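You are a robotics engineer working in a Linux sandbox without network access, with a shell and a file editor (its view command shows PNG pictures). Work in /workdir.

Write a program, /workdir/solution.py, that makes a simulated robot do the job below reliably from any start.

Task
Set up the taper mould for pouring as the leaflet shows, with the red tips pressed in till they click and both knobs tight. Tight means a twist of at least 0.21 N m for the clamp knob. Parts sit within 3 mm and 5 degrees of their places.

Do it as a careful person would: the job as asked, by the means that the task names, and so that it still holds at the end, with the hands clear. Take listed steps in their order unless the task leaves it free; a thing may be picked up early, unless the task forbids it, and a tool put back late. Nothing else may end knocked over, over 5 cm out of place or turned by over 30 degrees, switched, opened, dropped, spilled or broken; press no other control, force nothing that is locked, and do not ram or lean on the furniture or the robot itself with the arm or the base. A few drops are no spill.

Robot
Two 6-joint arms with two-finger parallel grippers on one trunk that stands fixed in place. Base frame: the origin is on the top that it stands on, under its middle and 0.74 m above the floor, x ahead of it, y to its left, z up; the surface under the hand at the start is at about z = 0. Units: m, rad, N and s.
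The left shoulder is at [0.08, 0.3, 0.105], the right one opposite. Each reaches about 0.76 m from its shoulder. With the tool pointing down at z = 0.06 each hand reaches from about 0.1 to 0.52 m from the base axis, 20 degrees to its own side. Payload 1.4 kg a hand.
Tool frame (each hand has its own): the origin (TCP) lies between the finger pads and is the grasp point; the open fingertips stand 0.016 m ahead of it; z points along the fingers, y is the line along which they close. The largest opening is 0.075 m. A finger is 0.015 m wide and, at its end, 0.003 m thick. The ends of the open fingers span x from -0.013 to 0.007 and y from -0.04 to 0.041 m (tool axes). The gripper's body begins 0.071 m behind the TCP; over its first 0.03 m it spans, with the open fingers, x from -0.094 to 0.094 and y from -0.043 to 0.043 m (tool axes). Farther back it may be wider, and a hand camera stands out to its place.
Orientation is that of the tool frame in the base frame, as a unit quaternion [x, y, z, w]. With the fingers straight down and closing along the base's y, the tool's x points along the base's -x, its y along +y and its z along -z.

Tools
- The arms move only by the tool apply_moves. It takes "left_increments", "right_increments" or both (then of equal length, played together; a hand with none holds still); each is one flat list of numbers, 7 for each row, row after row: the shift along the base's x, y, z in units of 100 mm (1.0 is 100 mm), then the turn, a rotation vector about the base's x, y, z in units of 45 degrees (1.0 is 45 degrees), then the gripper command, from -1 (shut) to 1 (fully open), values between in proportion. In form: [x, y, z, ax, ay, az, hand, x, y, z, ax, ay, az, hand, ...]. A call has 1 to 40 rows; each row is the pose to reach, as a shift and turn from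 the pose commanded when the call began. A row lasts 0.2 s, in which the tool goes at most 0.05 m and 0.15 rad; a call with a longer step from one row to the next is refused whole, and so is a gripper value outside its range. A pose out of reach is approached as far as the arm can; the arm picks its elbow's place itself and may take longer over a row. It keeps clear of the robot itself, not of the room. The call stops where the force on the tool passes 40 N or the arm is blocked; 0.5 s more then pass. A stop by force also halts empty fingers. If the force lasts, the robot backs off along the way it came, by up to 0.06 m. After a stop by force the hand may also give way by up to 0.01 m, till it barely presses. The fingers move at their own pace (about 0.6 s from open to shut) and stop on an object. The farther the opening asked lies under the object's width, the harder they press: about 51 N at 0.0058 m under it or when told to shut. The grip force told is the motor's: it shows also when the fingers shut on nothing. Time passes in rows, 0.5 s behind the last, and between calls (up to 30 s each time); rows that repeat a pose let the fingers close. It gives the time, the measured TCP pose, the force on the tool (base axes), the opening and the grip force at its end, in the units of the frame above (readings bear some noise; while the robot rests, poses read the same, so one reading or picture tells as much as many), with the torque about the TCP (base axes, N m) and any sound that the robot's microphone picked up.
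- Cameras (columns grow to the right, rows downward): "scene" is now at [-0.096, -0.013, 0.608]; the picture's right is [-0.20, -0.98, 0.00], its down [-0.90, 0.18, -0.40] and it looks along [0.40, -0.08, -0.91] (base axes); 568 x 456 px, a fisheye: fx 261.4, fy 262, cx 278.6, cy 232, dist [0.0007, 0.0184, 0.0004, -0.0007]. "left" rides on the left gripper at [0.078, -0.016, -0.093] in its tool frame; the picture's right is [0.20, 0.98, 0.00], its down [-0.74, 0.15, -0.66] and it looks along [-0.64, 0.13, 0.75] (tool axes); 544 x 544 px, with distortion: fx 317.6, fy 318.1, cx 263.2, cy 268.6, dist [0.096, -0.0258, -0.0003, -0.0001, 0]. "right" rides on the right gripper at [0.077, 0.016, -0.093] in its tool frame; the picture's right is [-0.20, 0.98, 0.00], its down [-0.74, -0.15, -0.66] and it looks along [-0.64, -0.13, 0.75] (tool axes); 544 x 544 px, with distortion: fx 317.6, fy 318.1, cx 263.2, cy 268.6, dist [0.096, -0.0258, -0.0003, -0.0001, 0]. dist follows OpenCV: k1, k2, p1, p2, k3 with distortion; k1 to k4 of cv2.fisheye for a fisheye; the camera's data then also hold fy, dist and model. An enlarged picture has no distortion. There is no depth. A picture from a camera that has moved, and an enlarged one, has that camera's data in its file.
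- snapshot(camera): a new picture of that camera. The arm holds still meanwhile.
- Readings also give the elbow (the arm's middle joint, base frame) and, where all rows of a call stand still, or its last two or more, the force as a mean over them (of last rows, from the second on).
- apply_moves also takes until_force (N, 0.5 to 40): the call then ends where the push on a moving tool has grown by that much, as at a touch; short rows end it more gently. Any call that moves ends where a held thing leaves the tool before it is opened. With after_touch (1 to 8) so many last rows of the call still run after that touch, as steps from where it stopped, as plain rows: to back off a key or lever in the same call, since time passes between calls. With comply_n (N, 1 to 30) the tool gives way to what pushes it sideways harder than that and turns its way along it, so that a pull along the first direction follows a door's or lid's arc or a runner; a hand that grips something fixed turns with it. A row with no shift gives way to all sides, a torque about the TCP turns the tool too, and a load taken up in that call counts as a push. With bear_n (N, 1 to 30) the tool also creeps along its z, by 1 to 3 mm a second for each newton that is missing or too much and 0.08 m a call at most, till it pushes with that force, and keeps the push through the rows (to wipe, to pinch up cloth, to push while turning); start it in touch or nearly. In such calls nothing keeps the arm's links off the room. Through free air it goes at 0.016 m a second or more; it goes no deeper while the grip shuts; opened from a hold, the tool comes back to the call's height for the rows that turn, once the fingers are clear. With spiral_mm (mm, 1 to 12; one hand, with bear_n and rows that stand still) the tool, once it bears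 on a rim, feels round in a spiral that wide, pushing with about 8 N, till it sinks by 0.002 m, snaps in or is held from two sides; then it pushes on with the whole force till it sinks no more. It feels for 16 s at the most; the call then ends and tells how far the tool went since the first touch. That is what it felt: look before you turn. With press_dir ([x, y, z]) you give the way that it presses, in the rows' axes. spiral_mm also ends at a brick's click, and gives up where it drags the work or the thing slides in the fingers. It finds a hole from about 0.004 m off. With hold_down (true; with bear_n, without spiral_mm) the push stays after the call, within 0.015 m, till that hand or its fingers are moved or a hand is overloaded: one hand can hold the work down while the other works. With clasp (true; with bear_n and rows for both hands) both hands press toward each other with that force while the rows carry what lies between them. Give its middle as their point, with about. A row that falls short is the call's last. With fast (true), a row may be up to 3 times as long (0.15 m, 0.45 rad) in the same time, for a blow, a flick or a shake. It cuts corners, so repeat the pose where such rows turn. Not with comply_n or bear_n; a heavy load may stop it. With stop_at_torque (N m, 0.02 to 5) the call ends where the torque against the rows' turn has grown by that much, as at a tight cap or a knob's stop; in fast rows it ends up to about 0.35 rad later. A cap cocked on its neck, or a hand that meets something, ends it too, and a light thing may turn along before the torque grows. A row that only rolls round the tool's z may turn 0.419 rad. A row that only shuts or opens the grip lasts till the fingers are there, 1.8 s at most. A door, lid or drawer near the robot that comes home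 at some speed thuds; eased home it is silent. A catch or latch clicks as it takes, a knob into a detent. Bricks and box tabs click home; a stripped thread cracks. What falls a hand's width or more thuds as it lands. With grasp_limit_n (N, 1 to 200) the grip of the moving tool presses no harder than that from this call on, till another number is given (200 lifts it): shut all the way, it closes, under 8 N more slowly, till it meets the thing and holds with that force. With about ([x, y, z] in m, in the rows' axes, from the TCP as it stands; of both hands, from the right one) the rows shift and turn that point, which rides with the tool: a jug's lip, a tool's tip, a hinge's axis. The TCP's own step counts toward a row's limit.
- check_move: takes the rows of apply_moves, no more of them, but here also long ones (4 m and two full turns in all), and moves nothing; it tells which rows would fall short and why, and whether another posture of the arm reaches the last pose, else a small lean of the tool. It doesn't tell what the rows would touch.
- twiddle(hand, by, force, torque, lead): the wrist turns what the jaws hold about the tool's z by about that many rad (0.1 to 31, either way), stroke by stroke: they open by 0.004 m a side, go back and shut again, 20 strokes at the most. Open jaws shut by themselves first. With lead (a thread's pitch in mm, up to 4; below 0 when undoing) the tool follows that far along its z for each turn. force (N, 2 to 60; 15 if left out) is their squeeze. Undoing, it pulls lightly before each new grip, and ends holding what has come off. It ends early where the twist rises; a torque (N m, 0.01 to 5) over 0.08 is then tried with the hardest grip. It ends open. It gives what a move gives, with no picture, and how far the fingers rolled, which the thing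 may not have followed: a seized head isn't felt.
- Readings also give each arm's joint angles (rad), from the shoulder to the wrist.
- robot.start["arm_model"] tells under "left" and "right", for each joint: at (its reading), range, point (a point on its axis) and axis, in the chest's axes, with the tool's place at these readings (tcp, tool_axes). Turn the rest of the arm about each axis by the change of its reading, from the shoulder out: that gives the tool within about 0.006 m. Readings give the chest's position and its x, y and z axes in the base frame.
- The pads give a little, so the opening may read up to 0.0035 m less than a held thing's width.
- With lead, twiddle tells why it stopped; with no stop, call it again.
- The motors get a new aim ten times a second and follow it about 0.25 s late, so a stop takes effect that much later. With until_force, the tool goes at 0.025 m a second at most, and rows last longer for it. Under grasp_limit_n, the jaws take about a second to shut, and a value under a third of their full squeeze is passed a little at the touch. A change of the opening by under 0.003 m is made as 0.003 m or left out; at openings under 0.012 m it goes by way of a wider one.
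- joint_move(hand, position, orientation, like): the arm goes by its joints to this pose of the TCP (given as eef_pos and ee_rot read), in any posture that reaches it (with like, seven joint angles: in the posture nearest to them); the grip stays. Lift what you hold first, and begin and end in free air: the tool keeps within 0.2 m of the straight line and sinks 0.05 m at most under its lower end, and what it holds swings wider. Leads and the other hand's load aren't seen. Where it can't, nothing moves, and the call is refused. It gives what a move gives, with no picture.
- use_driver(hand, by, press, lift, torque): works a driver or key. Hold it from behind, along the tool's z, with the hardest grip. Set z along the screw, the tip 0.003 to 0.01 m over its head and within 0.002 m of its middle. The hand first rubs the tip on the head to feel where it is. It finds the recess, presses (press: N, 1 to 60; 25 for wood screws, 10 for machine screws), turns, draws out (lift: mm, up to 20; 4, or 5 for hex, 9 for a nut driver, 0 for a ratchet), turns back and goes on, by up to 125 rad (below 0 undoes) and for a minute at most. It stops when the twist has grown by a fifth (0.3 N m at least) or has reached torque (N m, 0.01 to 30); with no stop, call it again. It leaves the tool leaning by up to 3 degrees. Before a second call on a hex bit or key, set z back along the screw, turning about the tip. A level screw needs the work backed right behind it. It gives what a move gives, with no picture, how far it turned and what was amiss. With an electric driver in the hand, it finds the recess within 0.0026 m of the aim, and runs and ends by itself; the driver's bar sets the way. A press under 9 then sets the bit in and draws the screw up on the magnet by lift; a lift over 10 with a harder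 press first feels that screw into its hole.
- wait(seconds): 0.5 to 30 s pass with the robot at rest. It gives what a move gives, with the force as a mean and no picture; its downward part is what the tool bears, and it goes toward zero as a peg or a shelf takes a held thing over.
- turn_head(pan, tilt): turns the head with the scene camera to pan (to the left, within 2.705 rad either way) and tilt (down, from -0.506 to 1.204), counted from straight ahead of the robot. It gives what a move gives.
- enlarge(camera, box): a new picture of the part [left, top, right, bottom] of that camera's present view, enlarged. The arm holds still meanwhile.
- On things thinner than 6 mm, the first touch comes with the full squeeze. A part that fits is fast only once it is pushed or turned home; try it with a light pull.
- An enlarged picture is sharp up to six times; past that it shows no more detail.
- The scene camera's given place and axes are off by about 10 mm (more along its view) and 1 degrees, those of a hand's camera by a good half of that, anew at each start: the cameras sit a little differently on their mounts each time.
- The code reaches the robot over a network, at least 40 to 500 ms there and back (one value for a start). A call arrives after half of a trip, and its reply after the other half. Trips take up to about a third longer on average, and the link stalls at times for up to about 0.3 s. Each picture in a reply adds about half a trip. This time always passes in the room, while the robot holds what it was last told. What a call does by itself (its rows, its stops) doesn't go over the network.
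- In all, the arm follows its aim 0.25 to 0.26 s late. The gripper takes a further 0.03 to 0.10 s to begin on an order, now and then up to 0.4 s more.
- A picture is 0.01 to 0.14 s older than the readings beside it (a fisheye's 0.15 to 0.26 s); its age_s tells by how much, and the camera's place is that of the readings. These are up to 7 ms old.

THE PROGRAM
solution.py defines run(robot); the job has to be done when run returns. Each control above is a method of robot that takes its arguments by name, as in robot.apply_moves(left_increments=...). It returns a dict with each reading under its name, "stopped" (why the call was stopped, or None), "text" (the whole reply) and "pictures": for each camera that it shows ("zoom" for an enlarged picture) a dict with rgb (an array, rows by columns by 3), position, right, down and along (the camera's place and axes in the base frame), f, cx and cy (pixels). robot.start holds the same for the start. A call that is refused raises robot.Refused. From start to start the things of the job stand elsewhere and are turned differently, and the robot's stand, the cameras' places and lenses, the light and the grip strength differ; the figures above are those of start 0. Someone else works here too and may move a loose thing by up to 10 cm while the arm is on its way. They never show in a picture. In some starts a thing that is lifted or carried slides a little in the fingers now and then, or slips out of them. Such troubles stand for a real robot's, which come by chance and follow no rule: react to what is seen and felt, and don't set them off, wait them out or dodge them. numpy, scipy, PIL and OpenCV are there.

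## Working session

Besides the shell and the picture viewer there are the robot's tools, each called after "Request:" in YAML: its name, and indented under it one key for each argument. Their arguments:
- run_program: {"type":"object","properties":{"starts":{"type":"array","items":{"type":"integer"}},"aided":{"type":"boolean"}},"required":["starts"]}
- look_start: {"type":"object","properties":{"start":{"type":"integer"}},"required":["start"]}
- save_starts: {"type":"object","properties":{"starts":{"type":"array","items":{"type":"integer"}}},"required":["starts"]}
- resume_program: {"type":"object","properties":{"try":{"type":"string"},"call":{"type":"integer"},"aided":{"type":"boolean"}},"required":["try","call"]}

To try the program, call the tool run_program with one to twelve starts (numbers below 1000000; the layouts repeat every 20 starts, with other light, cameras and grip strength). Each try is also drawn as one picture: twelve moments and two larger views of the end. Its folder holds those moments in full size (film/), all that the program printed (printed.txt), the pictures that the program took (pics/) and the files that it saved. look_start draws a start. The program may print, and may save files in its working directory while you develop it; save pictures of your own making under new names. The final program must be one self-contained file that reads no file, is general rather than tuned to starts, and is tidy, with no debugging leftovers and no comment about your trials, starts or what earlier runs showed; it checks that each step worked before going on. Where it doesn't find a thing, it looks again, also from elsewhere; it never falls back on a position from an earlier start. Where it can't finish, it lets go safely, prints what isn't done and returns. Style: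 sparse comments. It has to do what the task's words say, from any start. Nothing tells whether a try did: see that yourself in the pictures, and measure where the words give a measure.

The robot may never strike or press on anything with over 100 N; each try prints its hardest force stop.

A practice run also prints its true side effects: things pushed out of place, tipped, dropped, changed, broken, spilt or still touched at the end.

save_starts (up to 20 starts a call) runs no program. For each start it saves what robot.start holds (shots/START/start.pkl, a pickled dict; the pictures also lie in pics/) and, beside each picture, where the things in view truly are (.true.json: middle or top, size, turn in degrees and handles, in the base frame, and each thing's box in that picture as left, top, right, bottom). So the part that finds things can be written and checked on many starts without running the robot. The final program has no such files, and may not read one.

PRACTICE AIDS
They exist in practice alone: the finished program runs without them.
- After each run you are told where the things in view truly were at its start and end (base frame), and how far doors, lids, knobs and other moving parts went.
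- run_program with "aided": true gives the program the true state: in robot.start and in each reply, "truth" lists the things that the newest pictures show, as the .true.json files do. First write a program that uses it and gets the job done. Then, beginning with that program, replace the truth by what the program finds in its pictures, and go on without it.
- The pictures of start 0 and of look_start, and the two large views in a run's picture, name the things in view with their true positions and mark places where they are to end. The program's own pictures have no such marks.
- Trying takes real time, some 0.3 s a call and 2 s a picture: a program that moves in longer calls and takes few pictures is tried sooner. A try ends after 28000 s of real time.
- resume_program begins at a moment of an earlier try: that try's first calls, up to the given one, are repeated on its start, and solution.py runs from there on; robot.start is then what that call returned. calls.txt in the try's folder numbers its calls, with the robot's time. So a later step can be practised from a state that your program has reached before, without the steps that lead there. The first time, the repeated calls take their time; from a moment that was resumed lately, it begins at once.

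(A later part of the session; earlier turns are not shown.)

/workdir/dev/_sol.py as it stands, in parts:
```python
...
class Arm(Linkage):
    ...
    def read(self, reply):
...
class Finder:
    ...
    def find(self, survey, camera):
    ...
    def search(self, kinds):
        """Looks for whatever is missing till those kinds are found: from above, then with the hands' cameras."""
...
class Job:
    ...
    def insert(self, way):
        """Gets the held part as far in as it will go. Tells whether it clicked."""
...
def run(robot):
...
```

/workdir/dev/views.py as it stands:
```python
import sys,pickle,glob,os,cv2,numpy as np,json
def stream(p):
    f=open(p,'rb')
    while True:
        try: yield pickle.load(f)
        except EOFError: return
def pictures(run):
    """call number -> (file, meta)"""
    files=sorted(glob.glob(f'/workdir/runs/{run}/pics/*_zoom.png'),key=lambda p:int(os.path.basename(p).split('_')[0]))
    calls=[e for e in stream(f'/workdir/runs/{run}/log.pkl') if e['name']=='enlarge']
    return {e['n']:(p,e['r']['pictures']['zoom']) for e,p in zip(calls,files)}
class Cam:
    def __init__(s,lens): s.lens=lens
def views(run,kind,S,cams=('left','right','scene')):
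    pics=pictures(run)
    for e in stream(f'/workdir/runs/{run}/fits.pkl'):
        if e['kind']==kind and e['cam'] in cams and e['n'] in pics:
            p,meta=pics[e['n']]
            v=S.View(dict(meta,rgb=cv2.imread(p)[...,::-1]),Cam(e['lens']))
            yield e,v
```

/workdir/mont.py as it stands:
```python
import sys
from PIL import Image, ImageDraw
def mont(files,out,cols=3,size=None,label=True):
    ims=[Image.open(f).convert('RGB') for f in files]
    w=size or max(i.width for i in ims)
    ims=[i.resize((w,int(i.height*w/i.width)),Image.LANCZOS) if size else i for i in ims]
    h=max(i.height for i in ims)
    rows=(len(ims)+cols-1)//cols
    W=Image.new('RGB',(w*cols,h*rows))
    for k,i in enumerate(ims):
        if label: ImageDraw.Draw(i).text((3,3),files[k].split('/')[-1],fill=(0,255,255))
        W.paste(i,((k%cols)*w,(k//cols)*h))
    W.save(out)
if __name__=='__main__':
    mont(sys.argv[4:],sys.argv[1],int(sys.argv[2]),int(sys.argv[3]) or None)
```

```bash
cd /workdir && grep "see#" runs/032_start39/notes.txt | awk -F'[][ ]' '$2>=272 && $2<=320' | cut -c1-150; python3 - <<'E'
import re,subprocess
L=[l for l in open('/workdir/runs/032_start39/notes.txt') if 'see#' in l and ' tube n' in l and 279<=int(l[1:].split()[0])<=316]
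fs=['runs/032_start39/see%04d.jpg'%int(re.search(r'see#(\d+)',l).group(1)) for l in L][:8]
subprocess.run(['python3','mont.py','pics/m.png','4','450']+fs)
E
```

```text
[272 350s]   see#123 left brace n=133 shown=0.51 share=0.79 chi=1 [-0.3 -0.7 -0.7] [ 0.8  0.2 -0.1]
[274 356s]   see#124 left tube rack n=152 shown=0.44 share=0.78 chi=4 [-0.2  0.2 -0.7] [ 0.2  0.2 -0. ]
[274 356s]   see#125 left tube n=62 shown=0.72 share=0.71 chi=2 [-0.2  0.5 -0.1] [0.3 0.1 0. ]
[276 359s]   see#126 left tube n=57 shown=0.66 share=0.65 chi=1 [-0.2  0.3 -0.4] [0.1 0.1 0. ]
[278 361s]   see#127 left tube n=59 shown=0.69 share=0.64 chi=1 [ 0.  -0.   0.3] [0. 0. 0.]
[281 365s]   see#128 left tube n=59 shown=0.69 share=0.73 chi=2 [-0.  -0.5  0.1] [-0.5  0.1  0. ]
[284 370s]   see#129 left base n=136 shown=0.29 share=0.66 chi=2 [-1.  -0.5 -0.6] [-0.2  0.1  0.1]
[284 370s]   see#130 left brace n=80 shown=0.27 share=0.59 chi=3 [-0.3  0.2 -0.1] [-0.   0.1  0.1]
[284 370s]   see#131 left tube n=73 shown=0.85 share=0.22 chi=2 [-0.1  0.3  0.1] [ 0.  -0.1 -0. ]
[284 370s]   see#132 left tube n=75 shown=0.87 share=0.58 chi=2 [-7.5  1.8 -2.8] [1.3 6.1 0.1]
[285 370s]   see#133 left brace n=67 shown=0.23 share=0.67 chi=2 [-0.1  0.1  0.1] [0. 0. 0.]
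[285 370s]   see#134 left tube n=76 shown=0.88 share=0.62 chi=1 [0.1 0.1 0. ] [ 0.1 -0.1 -0. ]
[286 370s]   see#135 scene base n=523 shown=0.92 share=0.70 chi=1 [ 0.  -0.  -0.1] [-0. -0.  0.]
[286 370s]   see#136 scene brace n=243 shown=0.80 share=0.71 chi=1 [ 0.   0.1 -0. ] [-0. -0.  0.]
[313 417s]   see#137 left base n=127 shown=0.24 share=0.68 chi=2 [-0.   0.7 -0.5] [-0. -0. -0.]
[313 417s]   see#138 left brace n=74 shown=0.25 share=0.62 chi=3 [ 0.1 -0.  -0.2] [-0.   0.1 -0. ]
[313 417s]   see#139 left tube n=63 shown=0.73 share=0.59 chi=3 [ 0.1 -0.1 -0.1] [-0.   0.2  0. ]
[314 417s]   see#140 left brace n=78 shown=0.27 share=0.58 chi=2 [ 0.1 -0.  -0. ] [-0.  0. -0.]
[314 417s]   see#141 left tube n=62 shown=0.72 share=0.57 chi=2 [0.5 0.  0. ] [ 0.  -0.2 -0. ]
[315 417s]   see#142 scene base n=460 shown=0.81 share=0.65 chi=1 [ 0.   0.  -0.1] [-0. -0.  0.]
[315 417s]   see#143 scene brace n=222 shown=0.73 share=0.57 chi=2 [-0.1 -0.1 -0. ] [-0.   0.   0.1]
[317 421s]   see#144 left base n=122 shown=0.24 share=0.45 chi=2 [-0.4 -0.3 -0.4] [-0.1  0.1  0. ]
[317 421s]   see#145 left brace n=77 shown=0.26 share=0.21 chi=1 [ 0.   0.2 -0. ] [-0. -0.  0.]
[317 421s]   see#146 left tube n=74 shown=0.86 share=0.61 chi=0 [ 0.2 -0.   0. ] [-0. -0.  0.]
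[318 421s]   see#147 left brace n=79 shown=0.27 share=0.21 chi=1 [-0.   0.1 -0. ] [-0.  0. -0.]
[318 421s]   see#148 left tube n=74 shown=0.86 share=0.55 chi=0 [0.1 0.  0. ] [-0.  -0.1 -0. ]
[319 421s]   see#149 scene base n=493 shown=0.87 share=0.50 chi=2 [ 0.  -0.  -0.1] [-0.  0.  0.]
[319 421s]   see#150 scene brace n=217 shown=0.71 share=0.26 chi=3 [ 0. -0. -0.] [-0.   0.1  0.1]
```

View /workdir/pics/m.png

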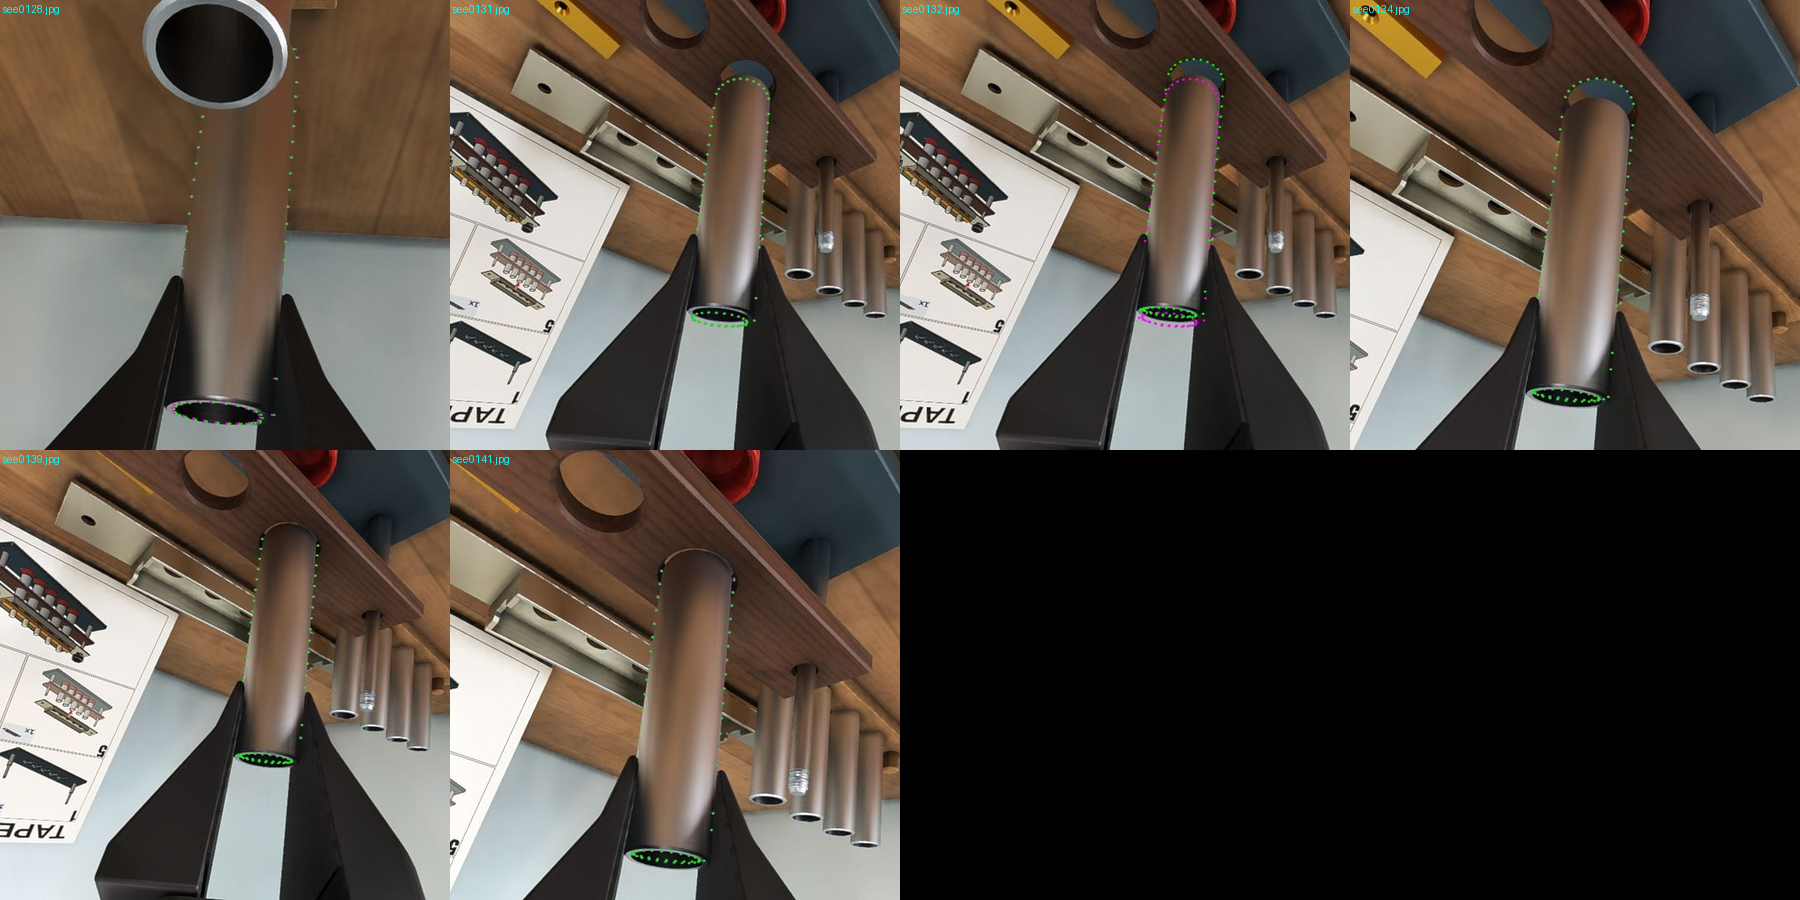

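```bash
cd /workdir && cat > dev/slides.py <<'E'
import sys,glob,re
for run in sys.argv[1:]:
  for p in sorted(glob.glob(f'/workdir/runs/{run}*/notes.txt')):
    L=open(p).read().splitlines(); held=None
    for i,l in enumerate(L):
        if 'in hand' in l: held=l
        m=re.search(r'see#(\d+) (\w+) (\w+) n=.*share=([\d.]+)',l)
        if m and i and m.group(3) in ('tip','tube','brace','trough','knob','bridge','pin'):
            q=re.search(r'see#(\d+) (\w+) (\w+) n=.*share=([\d.]+)',L[i-1])
            if q and q.group(2,3)==m.group(2,3) and L[i-1].split()[0]==l.split()[0] and float(m.group(4))>0.5:
                nxt=next((x for x in L[i:i+12] if 'see#' not in x),'')
                if 'hover' in nxt or 'in hand' in nxt: print(p.split('/')[3],q.group(4),l[:130],'|',nxt[nxt.find(']')+1:].split('F [')[0][:70],nxt[nxt.find('true'):][-50:] if 'true' in nxt else '')
E
python3 dev/slides.py 025 027 028 029 030 031 032 | cut -c1-260
```

```text
025_start14 0.45 [193 287s]   see#10 left tube n=87 shown=0.88 share=0.60 chi=2 [ 1.  -0.3 -2. ] [0.3 2.  0. ] |  hover [-0.6 -0.4 63.3] [0.1 1.9 0.1]  true [0.309, 0.125, 0.136] [0.086, 0.186] 0
027_start20 0.25 [102 186s]   see#54 left tip n=34 shown=0.81 share=0.87 chi=7 [-3.2 -2.7  4.8] [-6.9  5.3  0. ] |  hover [-3.  -2.2 23.3] [-7.2  5.   0.3]  true [0.246, -0.121, 0.044] [0.027, 0.06] 14
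032_start20 0.42 [142 207s]   see#54 left tip n=40 shown=0.71 share=0.64 chi=0 [ 0.1  0.2 -2.5] [-0.1  1.9  0. ] |  in hand [ 2.42 -0.2  -0.47] [-0.03 -1.3  -0.1 ] gap 27.7 
032_start20 0.27 [191 290s]   see#78 right tip n=48 shown=0.84 share=0.83 chi=1 [-0.9 -2.3  2.3] [-0.3 -0.5  0. ] |  hover [-1.  -4.3 16.8] [-0.3 -0.5 -0. ]  true [0.249, -0.206, 0.036] [0.024, 0.049] 2
032_start28 0.43 [763 1154s]   see#289 right knob n=50 shown=0.78 share=0.76 chi=3 [ 6.4 -1.6 -3.1] [ 0.3  0.4 -0.3] |  in hand [ 4.69 -0.95 -5.28] [-0.15 -0.45 -0.57] gap 30.4 
032_start32 0.45 [127 158s]   see#57 left tip n=39 shown=0.68 share=0.65 chi=1 [ 0.6  1.4 -1. ] [ 2.4 -3.9 -0. ] |  in hand [ 0.09 -0.63  1.1 ] [0.11 4.76 0.09] gap 27.2 true [0.242, 0. true [0.242, 0.308, 0.023] [0.011, 0.035] 0
032_start32 0.40 [130 164s]   see#60 left tip n=41 shown=0.72 share=0.81 chi=2 [ 1.1 -0.1 -3.8] [-1.1  1.5  0. ] |  hover [-0.   0.8 15.6] [-0.8  1.   0.2]  true [0.29, 0.088, 0.036] [0.023, 0.049] 4
032_start34 0.14 [368 660s]   see#197 scene tube n=40 shown=0.47 share=0.93 chi=4 [ 7.1 -5.  -3.5] [-0.5 -0.3  0. ] |  hover [ 7.2 -6.2 59.4] [-0.3  0.2 -0.1]  true [0.326, -0.001, 0.129] [0.079, 0.179] 0
032_start38 0.37 [104 132s]   see#44 left tip n=45 shown=0.79 share=0.86 chi=2 [-1.2 -2.3  3.6] [ 1.8 -1.1 -0. ] |  hover [-0.2 -2.9 20.2] [ 1.9 -1.4  0.1]  true [0.193, 0.214, 0.041] [0.029, 0.053] 0
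032_start38 0.28 [314 369s]   see#132 right brace n=228 shown=0.84 share=0.71 chi=1 [-0.4 -0.  -4. ] [ 0.4  3.9 -0.1] |  hover [ 1.8  3.3 73.6] [0.5 3.5 0.2]  true [0.193, 0.138, 0.149] [0.134, 0.163] 3
032_start38 0.31 [457 574s]   see#208 left tube n=61 shown=0.71 share=0.93 chi=8 [  0.8   0.3 -13.3] [ 0.1 -1.4  0. ] |  in hand [ -5.76   0.31 -11.11] [ 0.37  1.22 -0.39] gap 22.1 true [0.2 true [0.282, 0.393, 0.091] [0.041, 0.141] 0
032_start39 0.22 [284 370s]   see#132 left tube n=75 shown=0.87 share=0.58 chi=2 [-7.5  1.8 -2.8] [1.3 6.1 0.1] |  hover [-8.2  1.  64.3] [ 1.4  6.  -0.2]  true [0.319, 0.345, 0.137] [0.087, 0.187] 0
032_start39 0.32 [600 809s]   see#303 left trough n=142 shown=0.52 share=0.76 chi=1 [ 1.4  0.  -3.9] [-0.4 -3.3 -0.1] |  hover [ 1.  -0.2 16.3] [-0.6 -3.1 -0.1]  true [0.322, 0.266, 0.147] [0.124, 0.17] 3
```

```bash
cd /workdir && grep -v "see#" runs/032_start32/notes.txt | grep -v "press\|land\|down\|released" | cut -c1-250 | awk -F'[][ ]' '$2>=80' | head -44; python3 - <<'E'
import sys; sys.path.insert(0,'/workdir/dev')
import views, numpy as np
for e in views.stream('/workdir/runs/032_start32/log.pkl'):
    if 88<=e['n']<=99 and e['name']!='enlarge':
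        r=e['r']; print(e['n'],e['name'],r.get('left_joint angles'),r.get('left_eef_pos'),[l for l in r['text'].splitlines() if not l.startswith(('left_','right_','time','chest','head'))])
E
```

```text
[81 106s] travel right tries 0 cost 19 rows 19 hit 0.0
[84 111s] travel right tries 0 cost 3 rows 3 hit 0.0
[87 113s] calibrated right [ 3.02  0.14  0.34 -3.88  1.44  0.55] [ 68.67  22.3  -90.22]
[87 113s]     base [283.5  14.9  69. ] yaw 88.6 tilt 0.1 sd [0.9 0.8 0.1] true [285.   7.  68.] -93.0 0
[87 113s] travel right tries 0 cost 15 rows 15 hit 0.0
[89 118s] barred left [-1.37 -0.6   2.47  1.14  1.7   0.71] [0.01]
[90 118s] barred left [-1.38 -0.6   2.47  1.18  1.73  0.97] [0.04]
[91 118s] barred left [-1.39 -0.59  2.46  1.21  1.75  1.23] [0.01]
[91 118s] ==== PLAN tip left cost 4.9 lean 10 0.08
[91 118s] travel left tries 0 cost 28 rows 26 hit 0.0
[94 126s]     tip [ 87.5 424.5  12. ] yaw -0.0 tilt 0.0 sd [0.9 0.9 0.1]
[95 128s] STOPPED left 
[97 128s] again [  0.07  -5.41 -21.24]
[98 130s] STOPPED left 
[100 131s] at grip [ -0.76  -7.43 -16.91]
[101 135s] shut 0.0 4.5
[101 135s] !!!! TROUBLE the tip is not gripped
[104 139s] travel left tries 0 cost 25 rows 25 hit 0.0
[120 145s] ==== PLAN tip left cost 3.3 lean 10 0.08
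[120 145s] travel left tries 0 cost 14 rows 14 hit 0.0
[122 152s]     tip [232.7 311.9  12. ] yaw 0.0 tilt 0.0 sd [0.7 0.7 0.1] true [243. 305.  12.] 72.0 0
[124 154s] at grip [0.85 0.88 0.4 ]
[125 157s] shut 27.2 11.7
[127 158s] in hand [ 0.09 -0.63  1.1 ] [0.11 4.76 0.09] gap 27.2 true [0.242, 0.308, 0.023] [0.011, 0.035] 0
[127 158s] travel left tries 0 cost 17 rows 15 hit 0.0
[132 164s] hover [-0.   0.8 15.6] [-0.8  1.   0.2] F [0.1, -0.8, 0.9] Mz -0.01 gap 27.2  true [0.29, 0.088, 0.036] [0.023, 0.049] 4
[146 180s] SEATED tip 
[146 180s] ==== PLAN tip left cost 3.3 lean 10 0.04
[146 180s] travel left tries 0 cost 14 rows 12 hit 0.0
[148 184s]     tip [223.9 239.6  12. ] yaw 0.0 tilt 0.0 sd [0.6 0.6 0.1]
[150 186s] again [ 0.98  1.17 -0.39]
[152 188s] at grip [-0.61  0.23  0.29]
[153 191s] shut 27.2 12.3
[155 192s] in hand [0.03 0.11 1.62] [-0.07 -0.05 -0.07] gap 27.2
[155 192s] travel left tries 0 cost 22 rows 20 hit 0.0
[160 199s] hover [-1.3  2.  16.5] [ 0.2 -0.2  0.1] F [0.1, 0.3, 1.1] Mz 0.01 gap 27.2 
[174 215s] SEATED tip 
[174 215s] ==== PLAN tip left cost 3.3 lean 10 0.0
[174 215s] travel left tries 0 cost 5 rows 5 hit 0.0
[176 218s]     tip [114.4 118.   12. ] yaw -0.0 tilt 0.0 sd [0.5 0.5 0.1] true [119. 115.  12.] -27.0 0
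[178 220s] at grip [ 0.52 -0.57 -0.61]
[179 223s] shut 27.2 12.3
[181 224s] in hand [1.14 0.28 0.98] [-0.13  0.83 -0.31] gap 27.2 true [0.121, 0.116, 0.024] [0.012, 0.036] 0
[181 224s] travel left tries 0 cost 9 rows 7 hit 0.0
88 apply_moves [0.01, -0.696, 0.0, 1.567, 0.264, 1.58, 0.056] [0.296, 0.2965, 0.5729] ["right joints allow a turn about the tool's z of: [1.92, -1.745]"]
89 check_move None None ['left hand would fall short: row 1 (row 1: joint 5 at its end (1 is at the shoulder); short by 0.391 m and 1.745 rad; no clear posture reaches the last pose from here; it does with the tool turned by [-0.244, 0.052, 0.035] rad about the base axes)']
90 check_move None None ["left hand would fall short: row 1 (row 1: the arm can't take that pose from this posture; short by 0.409 m and 1.92 rad; no clear posture reaches the last pose from here; it does with the tool turned by [-0.192, 0.175, 0.052] rad about the base axes)"]
91 check_move None None ['left hand would fall short: row 1 (row 1: joint 4 at its end (1 is at the shoulder); short by 0.412 m and 2.042 rad; no clear posture reaches the last pose from here; it does with the tool turned by [-0.227, 0.122, 0.052] rad about the base axes)']
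92 apply_moves [-1.346, -0.627, 0.0, 2.206, 1.426, 1.777, 1.553] [0.101, 0.4375, 0.1332] ["left joints allow a turn about the tool's z of: [4.189, -0.349]"]
93 apply_moves [-1.36, -0.588, 0.0, 2.449, 1.215, 1.778, 1.545] [0.0979, 0.4357, 0.0672] ["left joints allow a turn about the tool's z of: [1.571, -0.349]"]
95 apply_moves [-1.384, -0.569, 0.0, 2.489, 1.141, 1.763, 1.513] [0.0981, 0.4408, 0.0552] ["left hand out of reach, approached as far as the arm can: row 4 (row 4: the arm would meet the robot's body; short by 0.005 m and 0.0 rad)", "left joints allow a turn about the tool's z of: [1.396, 0.0]"]
96 joint_move [-1.382, -0.569, 0.0, 2.489, 1.141, 1.761, 1.515] [0.099, 0.4412, 0.0553] []
98 apply_moves [-1.396, -0.578, 0.0, 2.508, 1.11, 1.763, 1.504] [0.0969, 0.4437, 0.0513] ["left hand out of reach, approached as far as the arm can: row 4 (row 4: the arm would meet the robot's body; short by 0.008 m and 0.017 rad)", "left joints allow a turn about the tool's z of: [1.396, 0.0]"]
99 joint_move [-1.393, -0.578, 0.0, 2.508, 1.11, 1.759, 1.508] [0.0978, 0.4438, 0.0515] []
```

```bash
cd /workdir && grep -v "see#" runs/032_start20/notes.txt | grep -v "press\|land\|down \|released\|travel\|grip\|shut\|again" | cut -c1-200 | awk -F'[][ ]' '$2>=20' | head -90
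```

```text
[25 10s] leaflet 489.0000000000005 -428.9999999999996 -2.9999999999992255
[25 10s]     base [ 238.  -209.2   69.1] yaw -91.4 tilt 0.0 sd [3.6 3.7 0.1] true [ 249. -202.   68.] -90.0 0
[25 10s]     tube rack [318.6 114.8   5. ] yaw 86.4 tilt 0.0 sd [3.7 4.2 0.1]
[25 10s]     pin block [ 245.5 -506.9   26. ] yaw 92.0 tilt 0.1 sd [3.7 4.9 0.1]
[25 10s]     brace rest [ 426.8 -378.6    6. ] yaw 93.2 tilt 0.0 sd [0. 0. 0.]
[25 10s]     tip [126.  206.6  12. ] yaw -0.0 tilt 0.0 sd [4.5 3.6 0.1]
[25 10s]     tip [ 74.3 114.   12. ] yaw 0.0 tilt 0.0 sd [4.1 3.7 0.1]
[25 10s]     tip [ 131.4 -118.1   12. ] yaw -0.0 tilt 0.0 sd [3.6 3.6 0.1]
[25 10s]     tip [212.6 102.9  12. ] yaw -0.0 tilt 0.0 sd [4.1 3.6 0.1] true [219. 109.  12.] -159.0 0
[25 10s]     tip [306.3 330.2  12. ] yaw 0.0 tilt 0.0 sd [5.2 3.7 0.1] true [309. 338.  12.] 142.0 0
[25 10s]     brace [ 426.8 -378.6   16.5] yaw 93.2 tilt 0.0 sd [4.1 4.3 0.1] true [ 441. -369.   17.] -86.0 0
[25 10s]     tube [312.6  18.9  59.6] yaw 86.4 tilt 0.0 sd [3.7 3.9 0.2] true [320.  27.  60.] -93.0 0
[25 10s]     tube [315.6  66.8  59.6] yaw 86.4 tilt 0.0 sd [3.7 4.  0.2] true [323.  75.  60.] -93.0 0
[25 10s]     tube [318.6 114.7  59.6] yaw 86.4 tilt 0.0 sd [3.7 4.2 0.1] true [325. 123.  60.] -93.0 0
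[25 10s]     tube [321.6 162.6  59.6] yaw 86.4 tilt 0.0 sd [3.7 4.4 0.2] true [327. 170.  60.] -93.0 0
[25 10s]     tube [324.7 210.5  59.6] yaw 86.4 tilt 0.0 sd [3.7 4.6 0.2] true [330. 218.  60.] -93.0 0
[25 10s]     trough [424.4  14.3  14. ] yaw 83.3 tilt 0.0 sd [4.  3.9 0.1] true [432.  24.  14.] -96.0 0
[25 10s]     knob [  69.2 -579.2   12.5] yaw -3.1 tilt 0.0 sd [5.3 3.7 0.1]
[25 10s]     knob [ 155.9 -670.9   12.5] yaw -17.4 tilt 0.0 sd [5.7 3.8 0.1]
[25 10s]     bridge [ 346.2 -228.1    6. ] yaw 87.9 tilt 0.0 sd [3.8 3.7 0.1] true [ 357. -219.    6.] -91.0 0
[25 10s]     pin [ 248.7 -596.8   85.1] yaw 92.0 tilt 0.1 sd [3.7 5.4 0.2] true [ 265. -589.   85.] -87.0 1
[25 10s]     pin [ 247.2 -551.9   85. ] yaw 92.0 tilt 0.1 sd [3.7 5.1 0.2] true [ 263. -545.   85.] -87.0 1
[25 10s]     pin [ 245.6 -506.9   85. ] yaw 92.0 tilt 0.1 sd [3.7 4.9 0.1] true [ 261. -500.   85.] -87.0 1
[25 10s]     pin [ 244.  -461.9   85. ] yaw 92.0 tilt 0.1 sd [3.7 4.6 0.2] true [ 259. -455.   85.] -87.0 1
[25 10s]     pin [ 242.4 -416.9   84.9] yaw 92.0 tilt 0.1 sd [3.7 4.4 0.2] true [ 256. -410.   85.] -87.0 1
[43 53s] calibrated left [ 0.41 -0.11  0.78  0.47 -2.75  1.  ] [ 71.96 -14.84 -86.03]
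[43 53s]     base [ 236.3 -210.5   69.1] yaw -91.0 tilt 0.0 sd [1.8 3.1 0.1] true [ 249. -202.   68.] -90.0 0
[63 100s] calibrated right [ 0.06 -0.74  0.45 -1.66 -0.6  -0.9 ] [  83.15   18.21 -101.73]
[63 100s]     base [ 254.5 -202.1   69.1] yaw -89.7 tilt 0.1 sd [1.2 1.  0.1] true [ 249. -202.   68.] -90.0 0
[63 100s] ==== PLAN tip left cost 7.1 lean 20 -0.08
[66 112s]     tip [305.2 339.2  12. ] yaw -0.0 tilt 0.0 sd [1.  0.8 0.1] true [309. 338.  12.] 142.0 0
[73 122s] in hand [ 2.25 -0.17  1.41] [0.18 1.84 0.18] gap 29.0 true [0.309, 0.339, 0.023] [0.01, 0.035] 0
[78 130s] hover [-3.5 -2.1 13.1] [-0.   0.2 -0.2] F [-0.7, -0.7, 0.7] Mz -0.01 gap 30.1  true [0.245, -0.123, 0.033] [0.021, 0.046] 1
[95 156s] SEATED tip 
[97 163s] barred right [1.46 0.92 0.82 1.13 1.79 0.64] [0.41]
[98 163s] barred right [1.45 0.88 0.89 1.05 1.71 0.38] [0.59]
[100 163s] barred right [ 1.37  0.74  1.21  0.78  1.23 -0.65] [0.59]
[113 163s] ==== PLAN tip right cost 9.4 lean 38 0.0
[117 163s] barred right [-0.44 -0.53  2.54  1.13  1.57  0.61] [0.57]
[118 163s] barred right [-0.51 -0.57  2.56  1.15  1.57  0.8 ] [0.72]
[119 163s] barred right [ 0.08 -0.55  2.55  1.14  1.57 -0.71] [0.66]
[120 163s] barred right [ 0.14 -0.59  2.57  1.17  1.57 -0.91] [0.78]
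[121 163s] barred right [-0.56 -0.61  2.57  1.18  1.57  1.01] [0.81]
[122 163s] barred right [ 0.3  -0.43  2.53  1.17  1.69 -0.74] [0.67]
[123 163s] barred right [-0.28 -0.71  2.59  1.13  1.69  0.76] [0.77]
[124 163s] barred right [ 0.19 -0.64  2.58  1.2   1.57 -1.12] [0.84]
[125 163s] barred right [-0.08 -0.71  2.59  1.23  1.4  -1.38] [0.87]
[126 163s] barred right [-0.61 -0.67  2.59  1.21  1.57  1.23] [0.83]
[127 163s] barred right [-0.31 -0.71  2.59  1.21  1.74  1.25] [0.87]
[128 163s] barred right [-0.1  -0.71  2.59  1.15  1.43 -0.88] [0.83]
[129 163s] barred right [1.41 1.12 0.49 1.01 1.62 0.09] [0.68]
[130 163s] barred right [ 1.38  1.13  0.46  1.03  1.48 -0.16] [0.72]
[131 163s] barred right [1.41 0.87 1.02 0.6  1.63 0.08] [0.68]
[132 163s] barred right [ 1.38  0.87  1.01  0.61  1.45 -0.15] [0.72]
[135 163s] ==== RELAY tip left 5.002552454130484 [ 0.16 -0.  ] 0.0
[137 199s]     tip [128.4 209.3  12. ] yaw -0.0 tilt 0.0 sd [0.6 0.6 0.1]
[142 207s] in hand [ 2.42 -0.2  -0.47] [-0.03 -1.3  -0.1 ] gap 27.7
[145 213s]   lower 0 [-0.3 -0.2 -0.6] [0.1 0.  0.2] F [-0.4, -1.0, 0.8] Mz 0.05 gap 27.7 
[146 214s]   lower 0 [-0.5 -0.1 -1.3] [0.  0.3 0.3] F [0.8, -0.8, 2.3] Mz 0.03 gap 27.9 
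[149 219s] ==== PLAN tip right cost 4.0 lean 20 -0.04
[152 231s]     tip [ 79.4 115.7  12. ] yaw 0.0 tilt 0.0 sd [0.6 0.5 0.1]
[157 238s] in hand [1.38 0.18 3.26] [-0.03  1.29 -0.39] gap 27.7
[162 245s] hover [ 0.4  1.1 14.8] [-0.3  0.1  0.3] F [-0.3, -0.4, 1.1] Mz -0.01 gap 27.7 
[178 269s] SEATED tip 
[178 269s] ==== PLAN tip right cost 3.8 lean 10 0.0
[180 273s]     tip [218.1 109.8  12. ] yaw 0.0 tilt 0.0 sd [0.6 0.5 0.1] true [219. 109.  12.] -159.0 0
[187 284s] in hand [ 1.64 -0.04  3.11] [0.03 1.02 0.19] gap 28.6 true [0.22, 0.108, 0.022] [0.01, 0.034] 1
[192 290s] hover [-1.  -4.3 16.8] [-0.3 -0.5 -0. ] F [1.3, -0.6, 0.8] Mz 0.04 gap 30.1  true [0.249, -0.206, 0.036] [0.024, 0.049] 2
[208 314s] SEATED tip 
[208 314s] ==== PLAN tip right cost 3.6 lean 10 0.04
[210 318s]     tip [160.1   0.7  12. ] yaw 29.9 tilt 0.0 sd [0.9 0.8 0.1]
[215 326s] in hand [ 0.18 -0.12  0.82] [-0.08  1.28 -0.45] gap 29.0
[220 332s] hover [-0.9 -0.3 14.8] [ 0.4  0.  -0.5] F [-0.8, 0.3, 1.7] Mz -0.05 gap 29.0 
[233 350s] SEATED tip 
[233 350s] ==== PLAN tip right cost 4.0 lean 10 0.08
[235 354s]     tip [ 144.2 -113.6   12. ] yaw -0.0 tilt 0.0 sd [0.5 0.4 0.1]
[240 361s] in hand [ 0.92 -0.13  1.98] [0.05 1.12 0.  ] gap 29.0
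[245 366s] hover [-0.7 -1.2 14.7] [0.2 0.2 0.1] F [-0.9, 0.4, -0.3] Mz -0.04 gap 30.4 
[260 389s] SEATED tip 
[260 389s] ==== PLAN brace left cost inf lean 20 0.0
[273 406s] !!!! TROUBLE the brace is out of reach
[282 406s] ==== PLAN brace left cost inf lean 20 0.0
[295 406s] !!!! TROUBLE the brace is out of reach
[304 406s] ==== PLAN brace left cost inf lean 20 0.0
[316 406s] !!!! TROUBLE the brace is out of reach
[325 406s] ==== PLAN brace left cost inf lean 20 0.0
[334 406s] !!!! TROUBLE the brace is out of reach
[343 406s] !!!! STOPPED too many troubles
[344 406s]     base [ 253.7 -200.7   69.1] yaw -89.5 tilt 0.1 sd [0.4 0.5 0.1] true [ 249. -202.   68.] -90.0 0
[344 406s]     tube rack [323.4 125.7   5. ] yaw 88.3 tilt 0.1 sd [0.5 0.6 0.1]
```

```bash
cd /workdir && grep -v "see#" runs/032_start30/notes.txt | cut -c1-330 | awk -F'[][ ]' '$2>=505' | head -40; python3 - <<'E'
import sys; sys.path.insert(0,'/workdir/dev')
import views, numpy as np
for e in views.stream('/workdir/runs/032_start30/log.pkl'):
    if 508<=e['n']<=520 and e['name']!='enlarge':
        r=e['r']; print(e['n'],e['name'],r.get('left_joint angles'),r.get('left_eef_pos'),r.get('left_elbow'),[l for l in r['text'].splitlines() if not l.startswith(('left_','right_','time','chest','head'))])
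E
```

```text
[506 627s] released [-0.5  1.7  0.4] [0.5 0.1 0.3] F [-0.6, -0.2, -1.9] Mz 0.02 gap 32.5  true [0.264, 0.178, 0.072] [0.022, 0.122] 1
[506 627s] SEATED tube 
[506 627s] ==== PLAN trough left cost 5.0 lean 10 0.0
[506 627s] travel left tries 0 cost 33 rows 27 hit 0.0
[508 634s]     trough [370.6 448.6  14. ] yaw 87.2 tilt 0.1 sd [1.8 1.  0.1] true [381. 444.  14.] -93.0 0
[510 637s] at grip [1.38 0.3  0.1 ]
[511 639s] shut 52.0 42.2
[513 640s] in hand [ 1.61 -0.16  2.32] [0.05 0.03 0.49] gap 52.0 true [0.379, 0.443, 0.02] [0.004, 0.035] 1
[513 640s] travel left tries 1 cost 35 rows 30 hit 0.0
[515 649s] STOPPED left ['the left upper arm leant on something, up to 27 N', 'stops so far: 1', 'stopped in row 4 (left hand): the arm was blocked; the commanded pose is now the measured one']
[515 649s] !!!! TROUBLE the arm was stopped
[515 649s] travel left tries 0 cost 24 rows 17 hit 0.0
[517 655s] !!!! STOPPED the arm was held up
[517 655s] travel left tries 0 cost 30 rows 22 hit 0.0
[520 665s]   lower 0 [-3.2 -1.4 10.5] [-0.6  1.4  0.2] F [0.8, 1.6, 1.4] Mz 0.01 gap 51.7 ['stops so far: 1'] true [0.38, 0.432, 0.016] [-0.001, 0.032] 1
[521 666s]   lower 3 [-2.7 -0.9  7.4] [-0.1  1.2  0.3] F [0.3, 2.0, 4.6] Mz 0.1 gap 51.7 ['stops so far: 1'] true [0.38, 0.432, 0.014] [0.0, 0.028] 0
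[524 670s] travel left tries 0 cost 26 rows 21 hit 0.0
[526 675s]     base [248.1 261.7  69.1] yaw -83.3 tilt 0.0 sd [1.1 0.4 0.1] true [256. 258.  68.] -84.0 0
[526 675s]     tube rack [266.2 581.    4.9] yaw 90.7 tilt 0.1 sd [1.3 1.7 0.1]
[526 675s]     pin block [195.3 -67.1  26. ] yaw 94.6 tilt 0.0 sd [0.7 2.2 0.1]
[526 675s]     brace rest [369.7  63.7   6. ] yaw 90.0 tilt 0.0 sd [0. 0. 0.]
[526 675s]     tip [257.4 182.3  20. ] yaw -9.8 tilt 0.0 sd [0.6 1.3 0.3] true [260. 218.  20.] -31.0 0
[526 675s]     tip [252.7 222.   20.1] yaw -150.1 tilt 0.0 sd [1.  0.8 0.3] true [260. 218.  20.] -31.0 0
[526 675s]     tip [248.1 261.7  20.1] yaw -140.1 tilt 0.0 sd [0.9 0.7 0.3] true [260. 218.  20.] -31.0 0
[526 675s]     tip [238.7 341.2  20.1] yaw -130.3 tilt 0.0 sd [0.7 0.9 0.3] true [248. 337.  20.] 154.0 0
[526 675s]     tip [243.4 301.4  20.1] yaw -120.0 tilt 0.0 sd [0.9 0.6 0.3] true [248. 337.  20.] 154.0 0
[526 675s]     brace [248.  261.5  74. ] yaw 96.6 tilt 0.2 sd [1.1 0.4 0.1] true [256. 258.  75.] -84.0 1
[526 675s]     tube [257.2 182.   71.2] yaw -29.4 tilt 0.2 sd [0.4 1.4 0.3] true [264. 178.  72.] 150.0 0
[526 675s]     tube [252.6 221.7  71.3] yaw -59.4 tilt 0.2 sd [0.8 1.  0.3] true [261. 218.  72.] 119.0 2
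[526 675s]     tube [248.  261.5  71.3] yaw -49.4 tilt 0.2 sd [0.8 1.  0.3] true [256. 258.  73.] 132.0 2
[526 675s]     tube [243.5 301.2  71.4] yaw -49.3 tilt 0.2 sd [0.9 0.8 0.3] true [252. 298.  72.] 130.0 0
[526 675s]     tube [238.9 340.9  71.4] yaw 60.8 tilt 0.2 sd [0.9 0.8 0.3] true [248. 338.  72.] -120.0 0
[526 675s]     trough [370.6 448.6  14. ] yaw 87.2 tilt 0.1 sd [1.5 1.5 0.1] true [380. 432.  14.] -94.0 0
[526 675s]     knob [160.  120.   12.5] yaw -170.0 tilt 0.0 sd [1.5 1.5 0.1]
[526 675s]     knob [114.1 -91.9  12.5] yaw 10.0 tilt 0.0 sd [2.3 0.3 0.1]
[526 675s]     bridge [-35.  352.5   6. ] yaw 94.9 tilt 0.0 sd [0.6 0.5 0.1] true [-26. 352.   6.] 94.0 0
[526 675s]     pin [ 202.5 -156.8   85. ] yaw 94.6 tilt 0.0 sd [0.7 2.8 0.2] true [ 204. -159.   85.] -86.0 1
[526 675s]     pin [ 198.9 -112.    85. ] yaw 94.6 tilt 0.0 sd [0.7 2.5 0.2] true [ 201. -114.   85.] -86.0 1
[526 675s]     pin [195.4 -67.1  85. ] yaw 94.6 tilt 0.0 sd [0.7 2.3 0.1] true [198. -70.  85.] -86.0 1
[526 675s]     pin [191.8 -22.2  85. ] yaw 94.6 tilt 0.0 sd [0.7 2.  0.2] true [195. -25.  85.] -86.0 1
509 apply_moves [-0.611, 0.445, 0.0, 1.642, 0.909, 1.695, 0.932] [0.3842, 0.5091, 0.0299] [0.1699, 0.377, 0.343] ["left joints allow a turn about the tool's z of: [3.142, -1.047]"]
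511 apply_moves [-0.613, 0.45, 0.0, 1.642, 0.906, 1.693, 0.927] [0.3838, 0.5095, 0.0275] [0.1709, 0.378, 0.3429] ["left joints allow a turn about the tool's z of: [3.142, -1.047]"]
512 apply_moves [-0.613, 0.449, 0.0, 1.618, 0.944, 1.689, 0.922] [0.3828, 0.508, 0.0344] [0.1699, 0.3768, 0.3431] ["left joints allow a turn about the tool's z of: [3.142, -1.047]"]
514 apply_moves [0.44, -0.318, 0.0, 1.646, 1.436, 1.175, -0.335] [0.2269, 0.1654, 0.2409] [0.0039, 0.3258, 0.356] ["left joints allow a turn about the tool's z of: [1.222, -3.142]", 'the left upper arm leant on something, up to 18 N']
515 apply_moves [0.503, -0.23, 0.0, 1.735, 1.391, 1.073, -0.22] [0.2129, 0.1351, 0.2096] [0.0251, 0.319, 0.3621] ["left joints allow a turn about the tool's z of: [1.745, -2.618]", 'the left upper arm leant on something, up to 27 N', 'stops so far: 1', 'stopped in row 4 (left hand): the arm was blocked; the commanded pose is now the measured one']
516 apply_moves [0.084, -0.686, 0.0, 1.618, 0.216, 1.709, -0.18] [0.3102, 0.3097, 0.5613] [-0.0871, 0.3119, 0.3091] ["left joints allow a turn about the tool's z of: [1.571, -1.92]", 'the left upper arm leant on something, up to 12 N', 'stops so far: 1']
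517 joint_move [0.087, -0.677, 0.0, 1.628, 0.295, 1.712, -0.182] [0.3198, 0.309, 0.5367] [-0.0849, 0.313, 0.3111] ['stops so far: 1']
518 apply_moves [-0.623, 0.415, 0.0, 1.599, 0.981, 1.653, 0.927] [0.3838, 0.5058, 0.052] [0.1632, 0.374, 0.347] ["left joints allow a turn about the tool's z of: [3.142, -1.047]", 'stops so far: 1']
519 apply_moves [-0.611, 0.443, 0.0, 1.6, 0.967, 1.665, 0.925] [0.3859, 0.5043, 0.041] [0.169, 0.376, 0.3431] ["left joints allow a turn about the tool's z of: [3.142, -1.047]", 'stops so far: 1']
520 apply_moves [-0.609, 0.445, 0.0, 1.614, 0.948, 1.667, 0.925] [0.3862, 0.5047, 0.037] [0.17, 0.377, 0.3431] ["left joints allow a turn about the tool's z of: [3.142, -1.047]", 'stops so far: 1']
```

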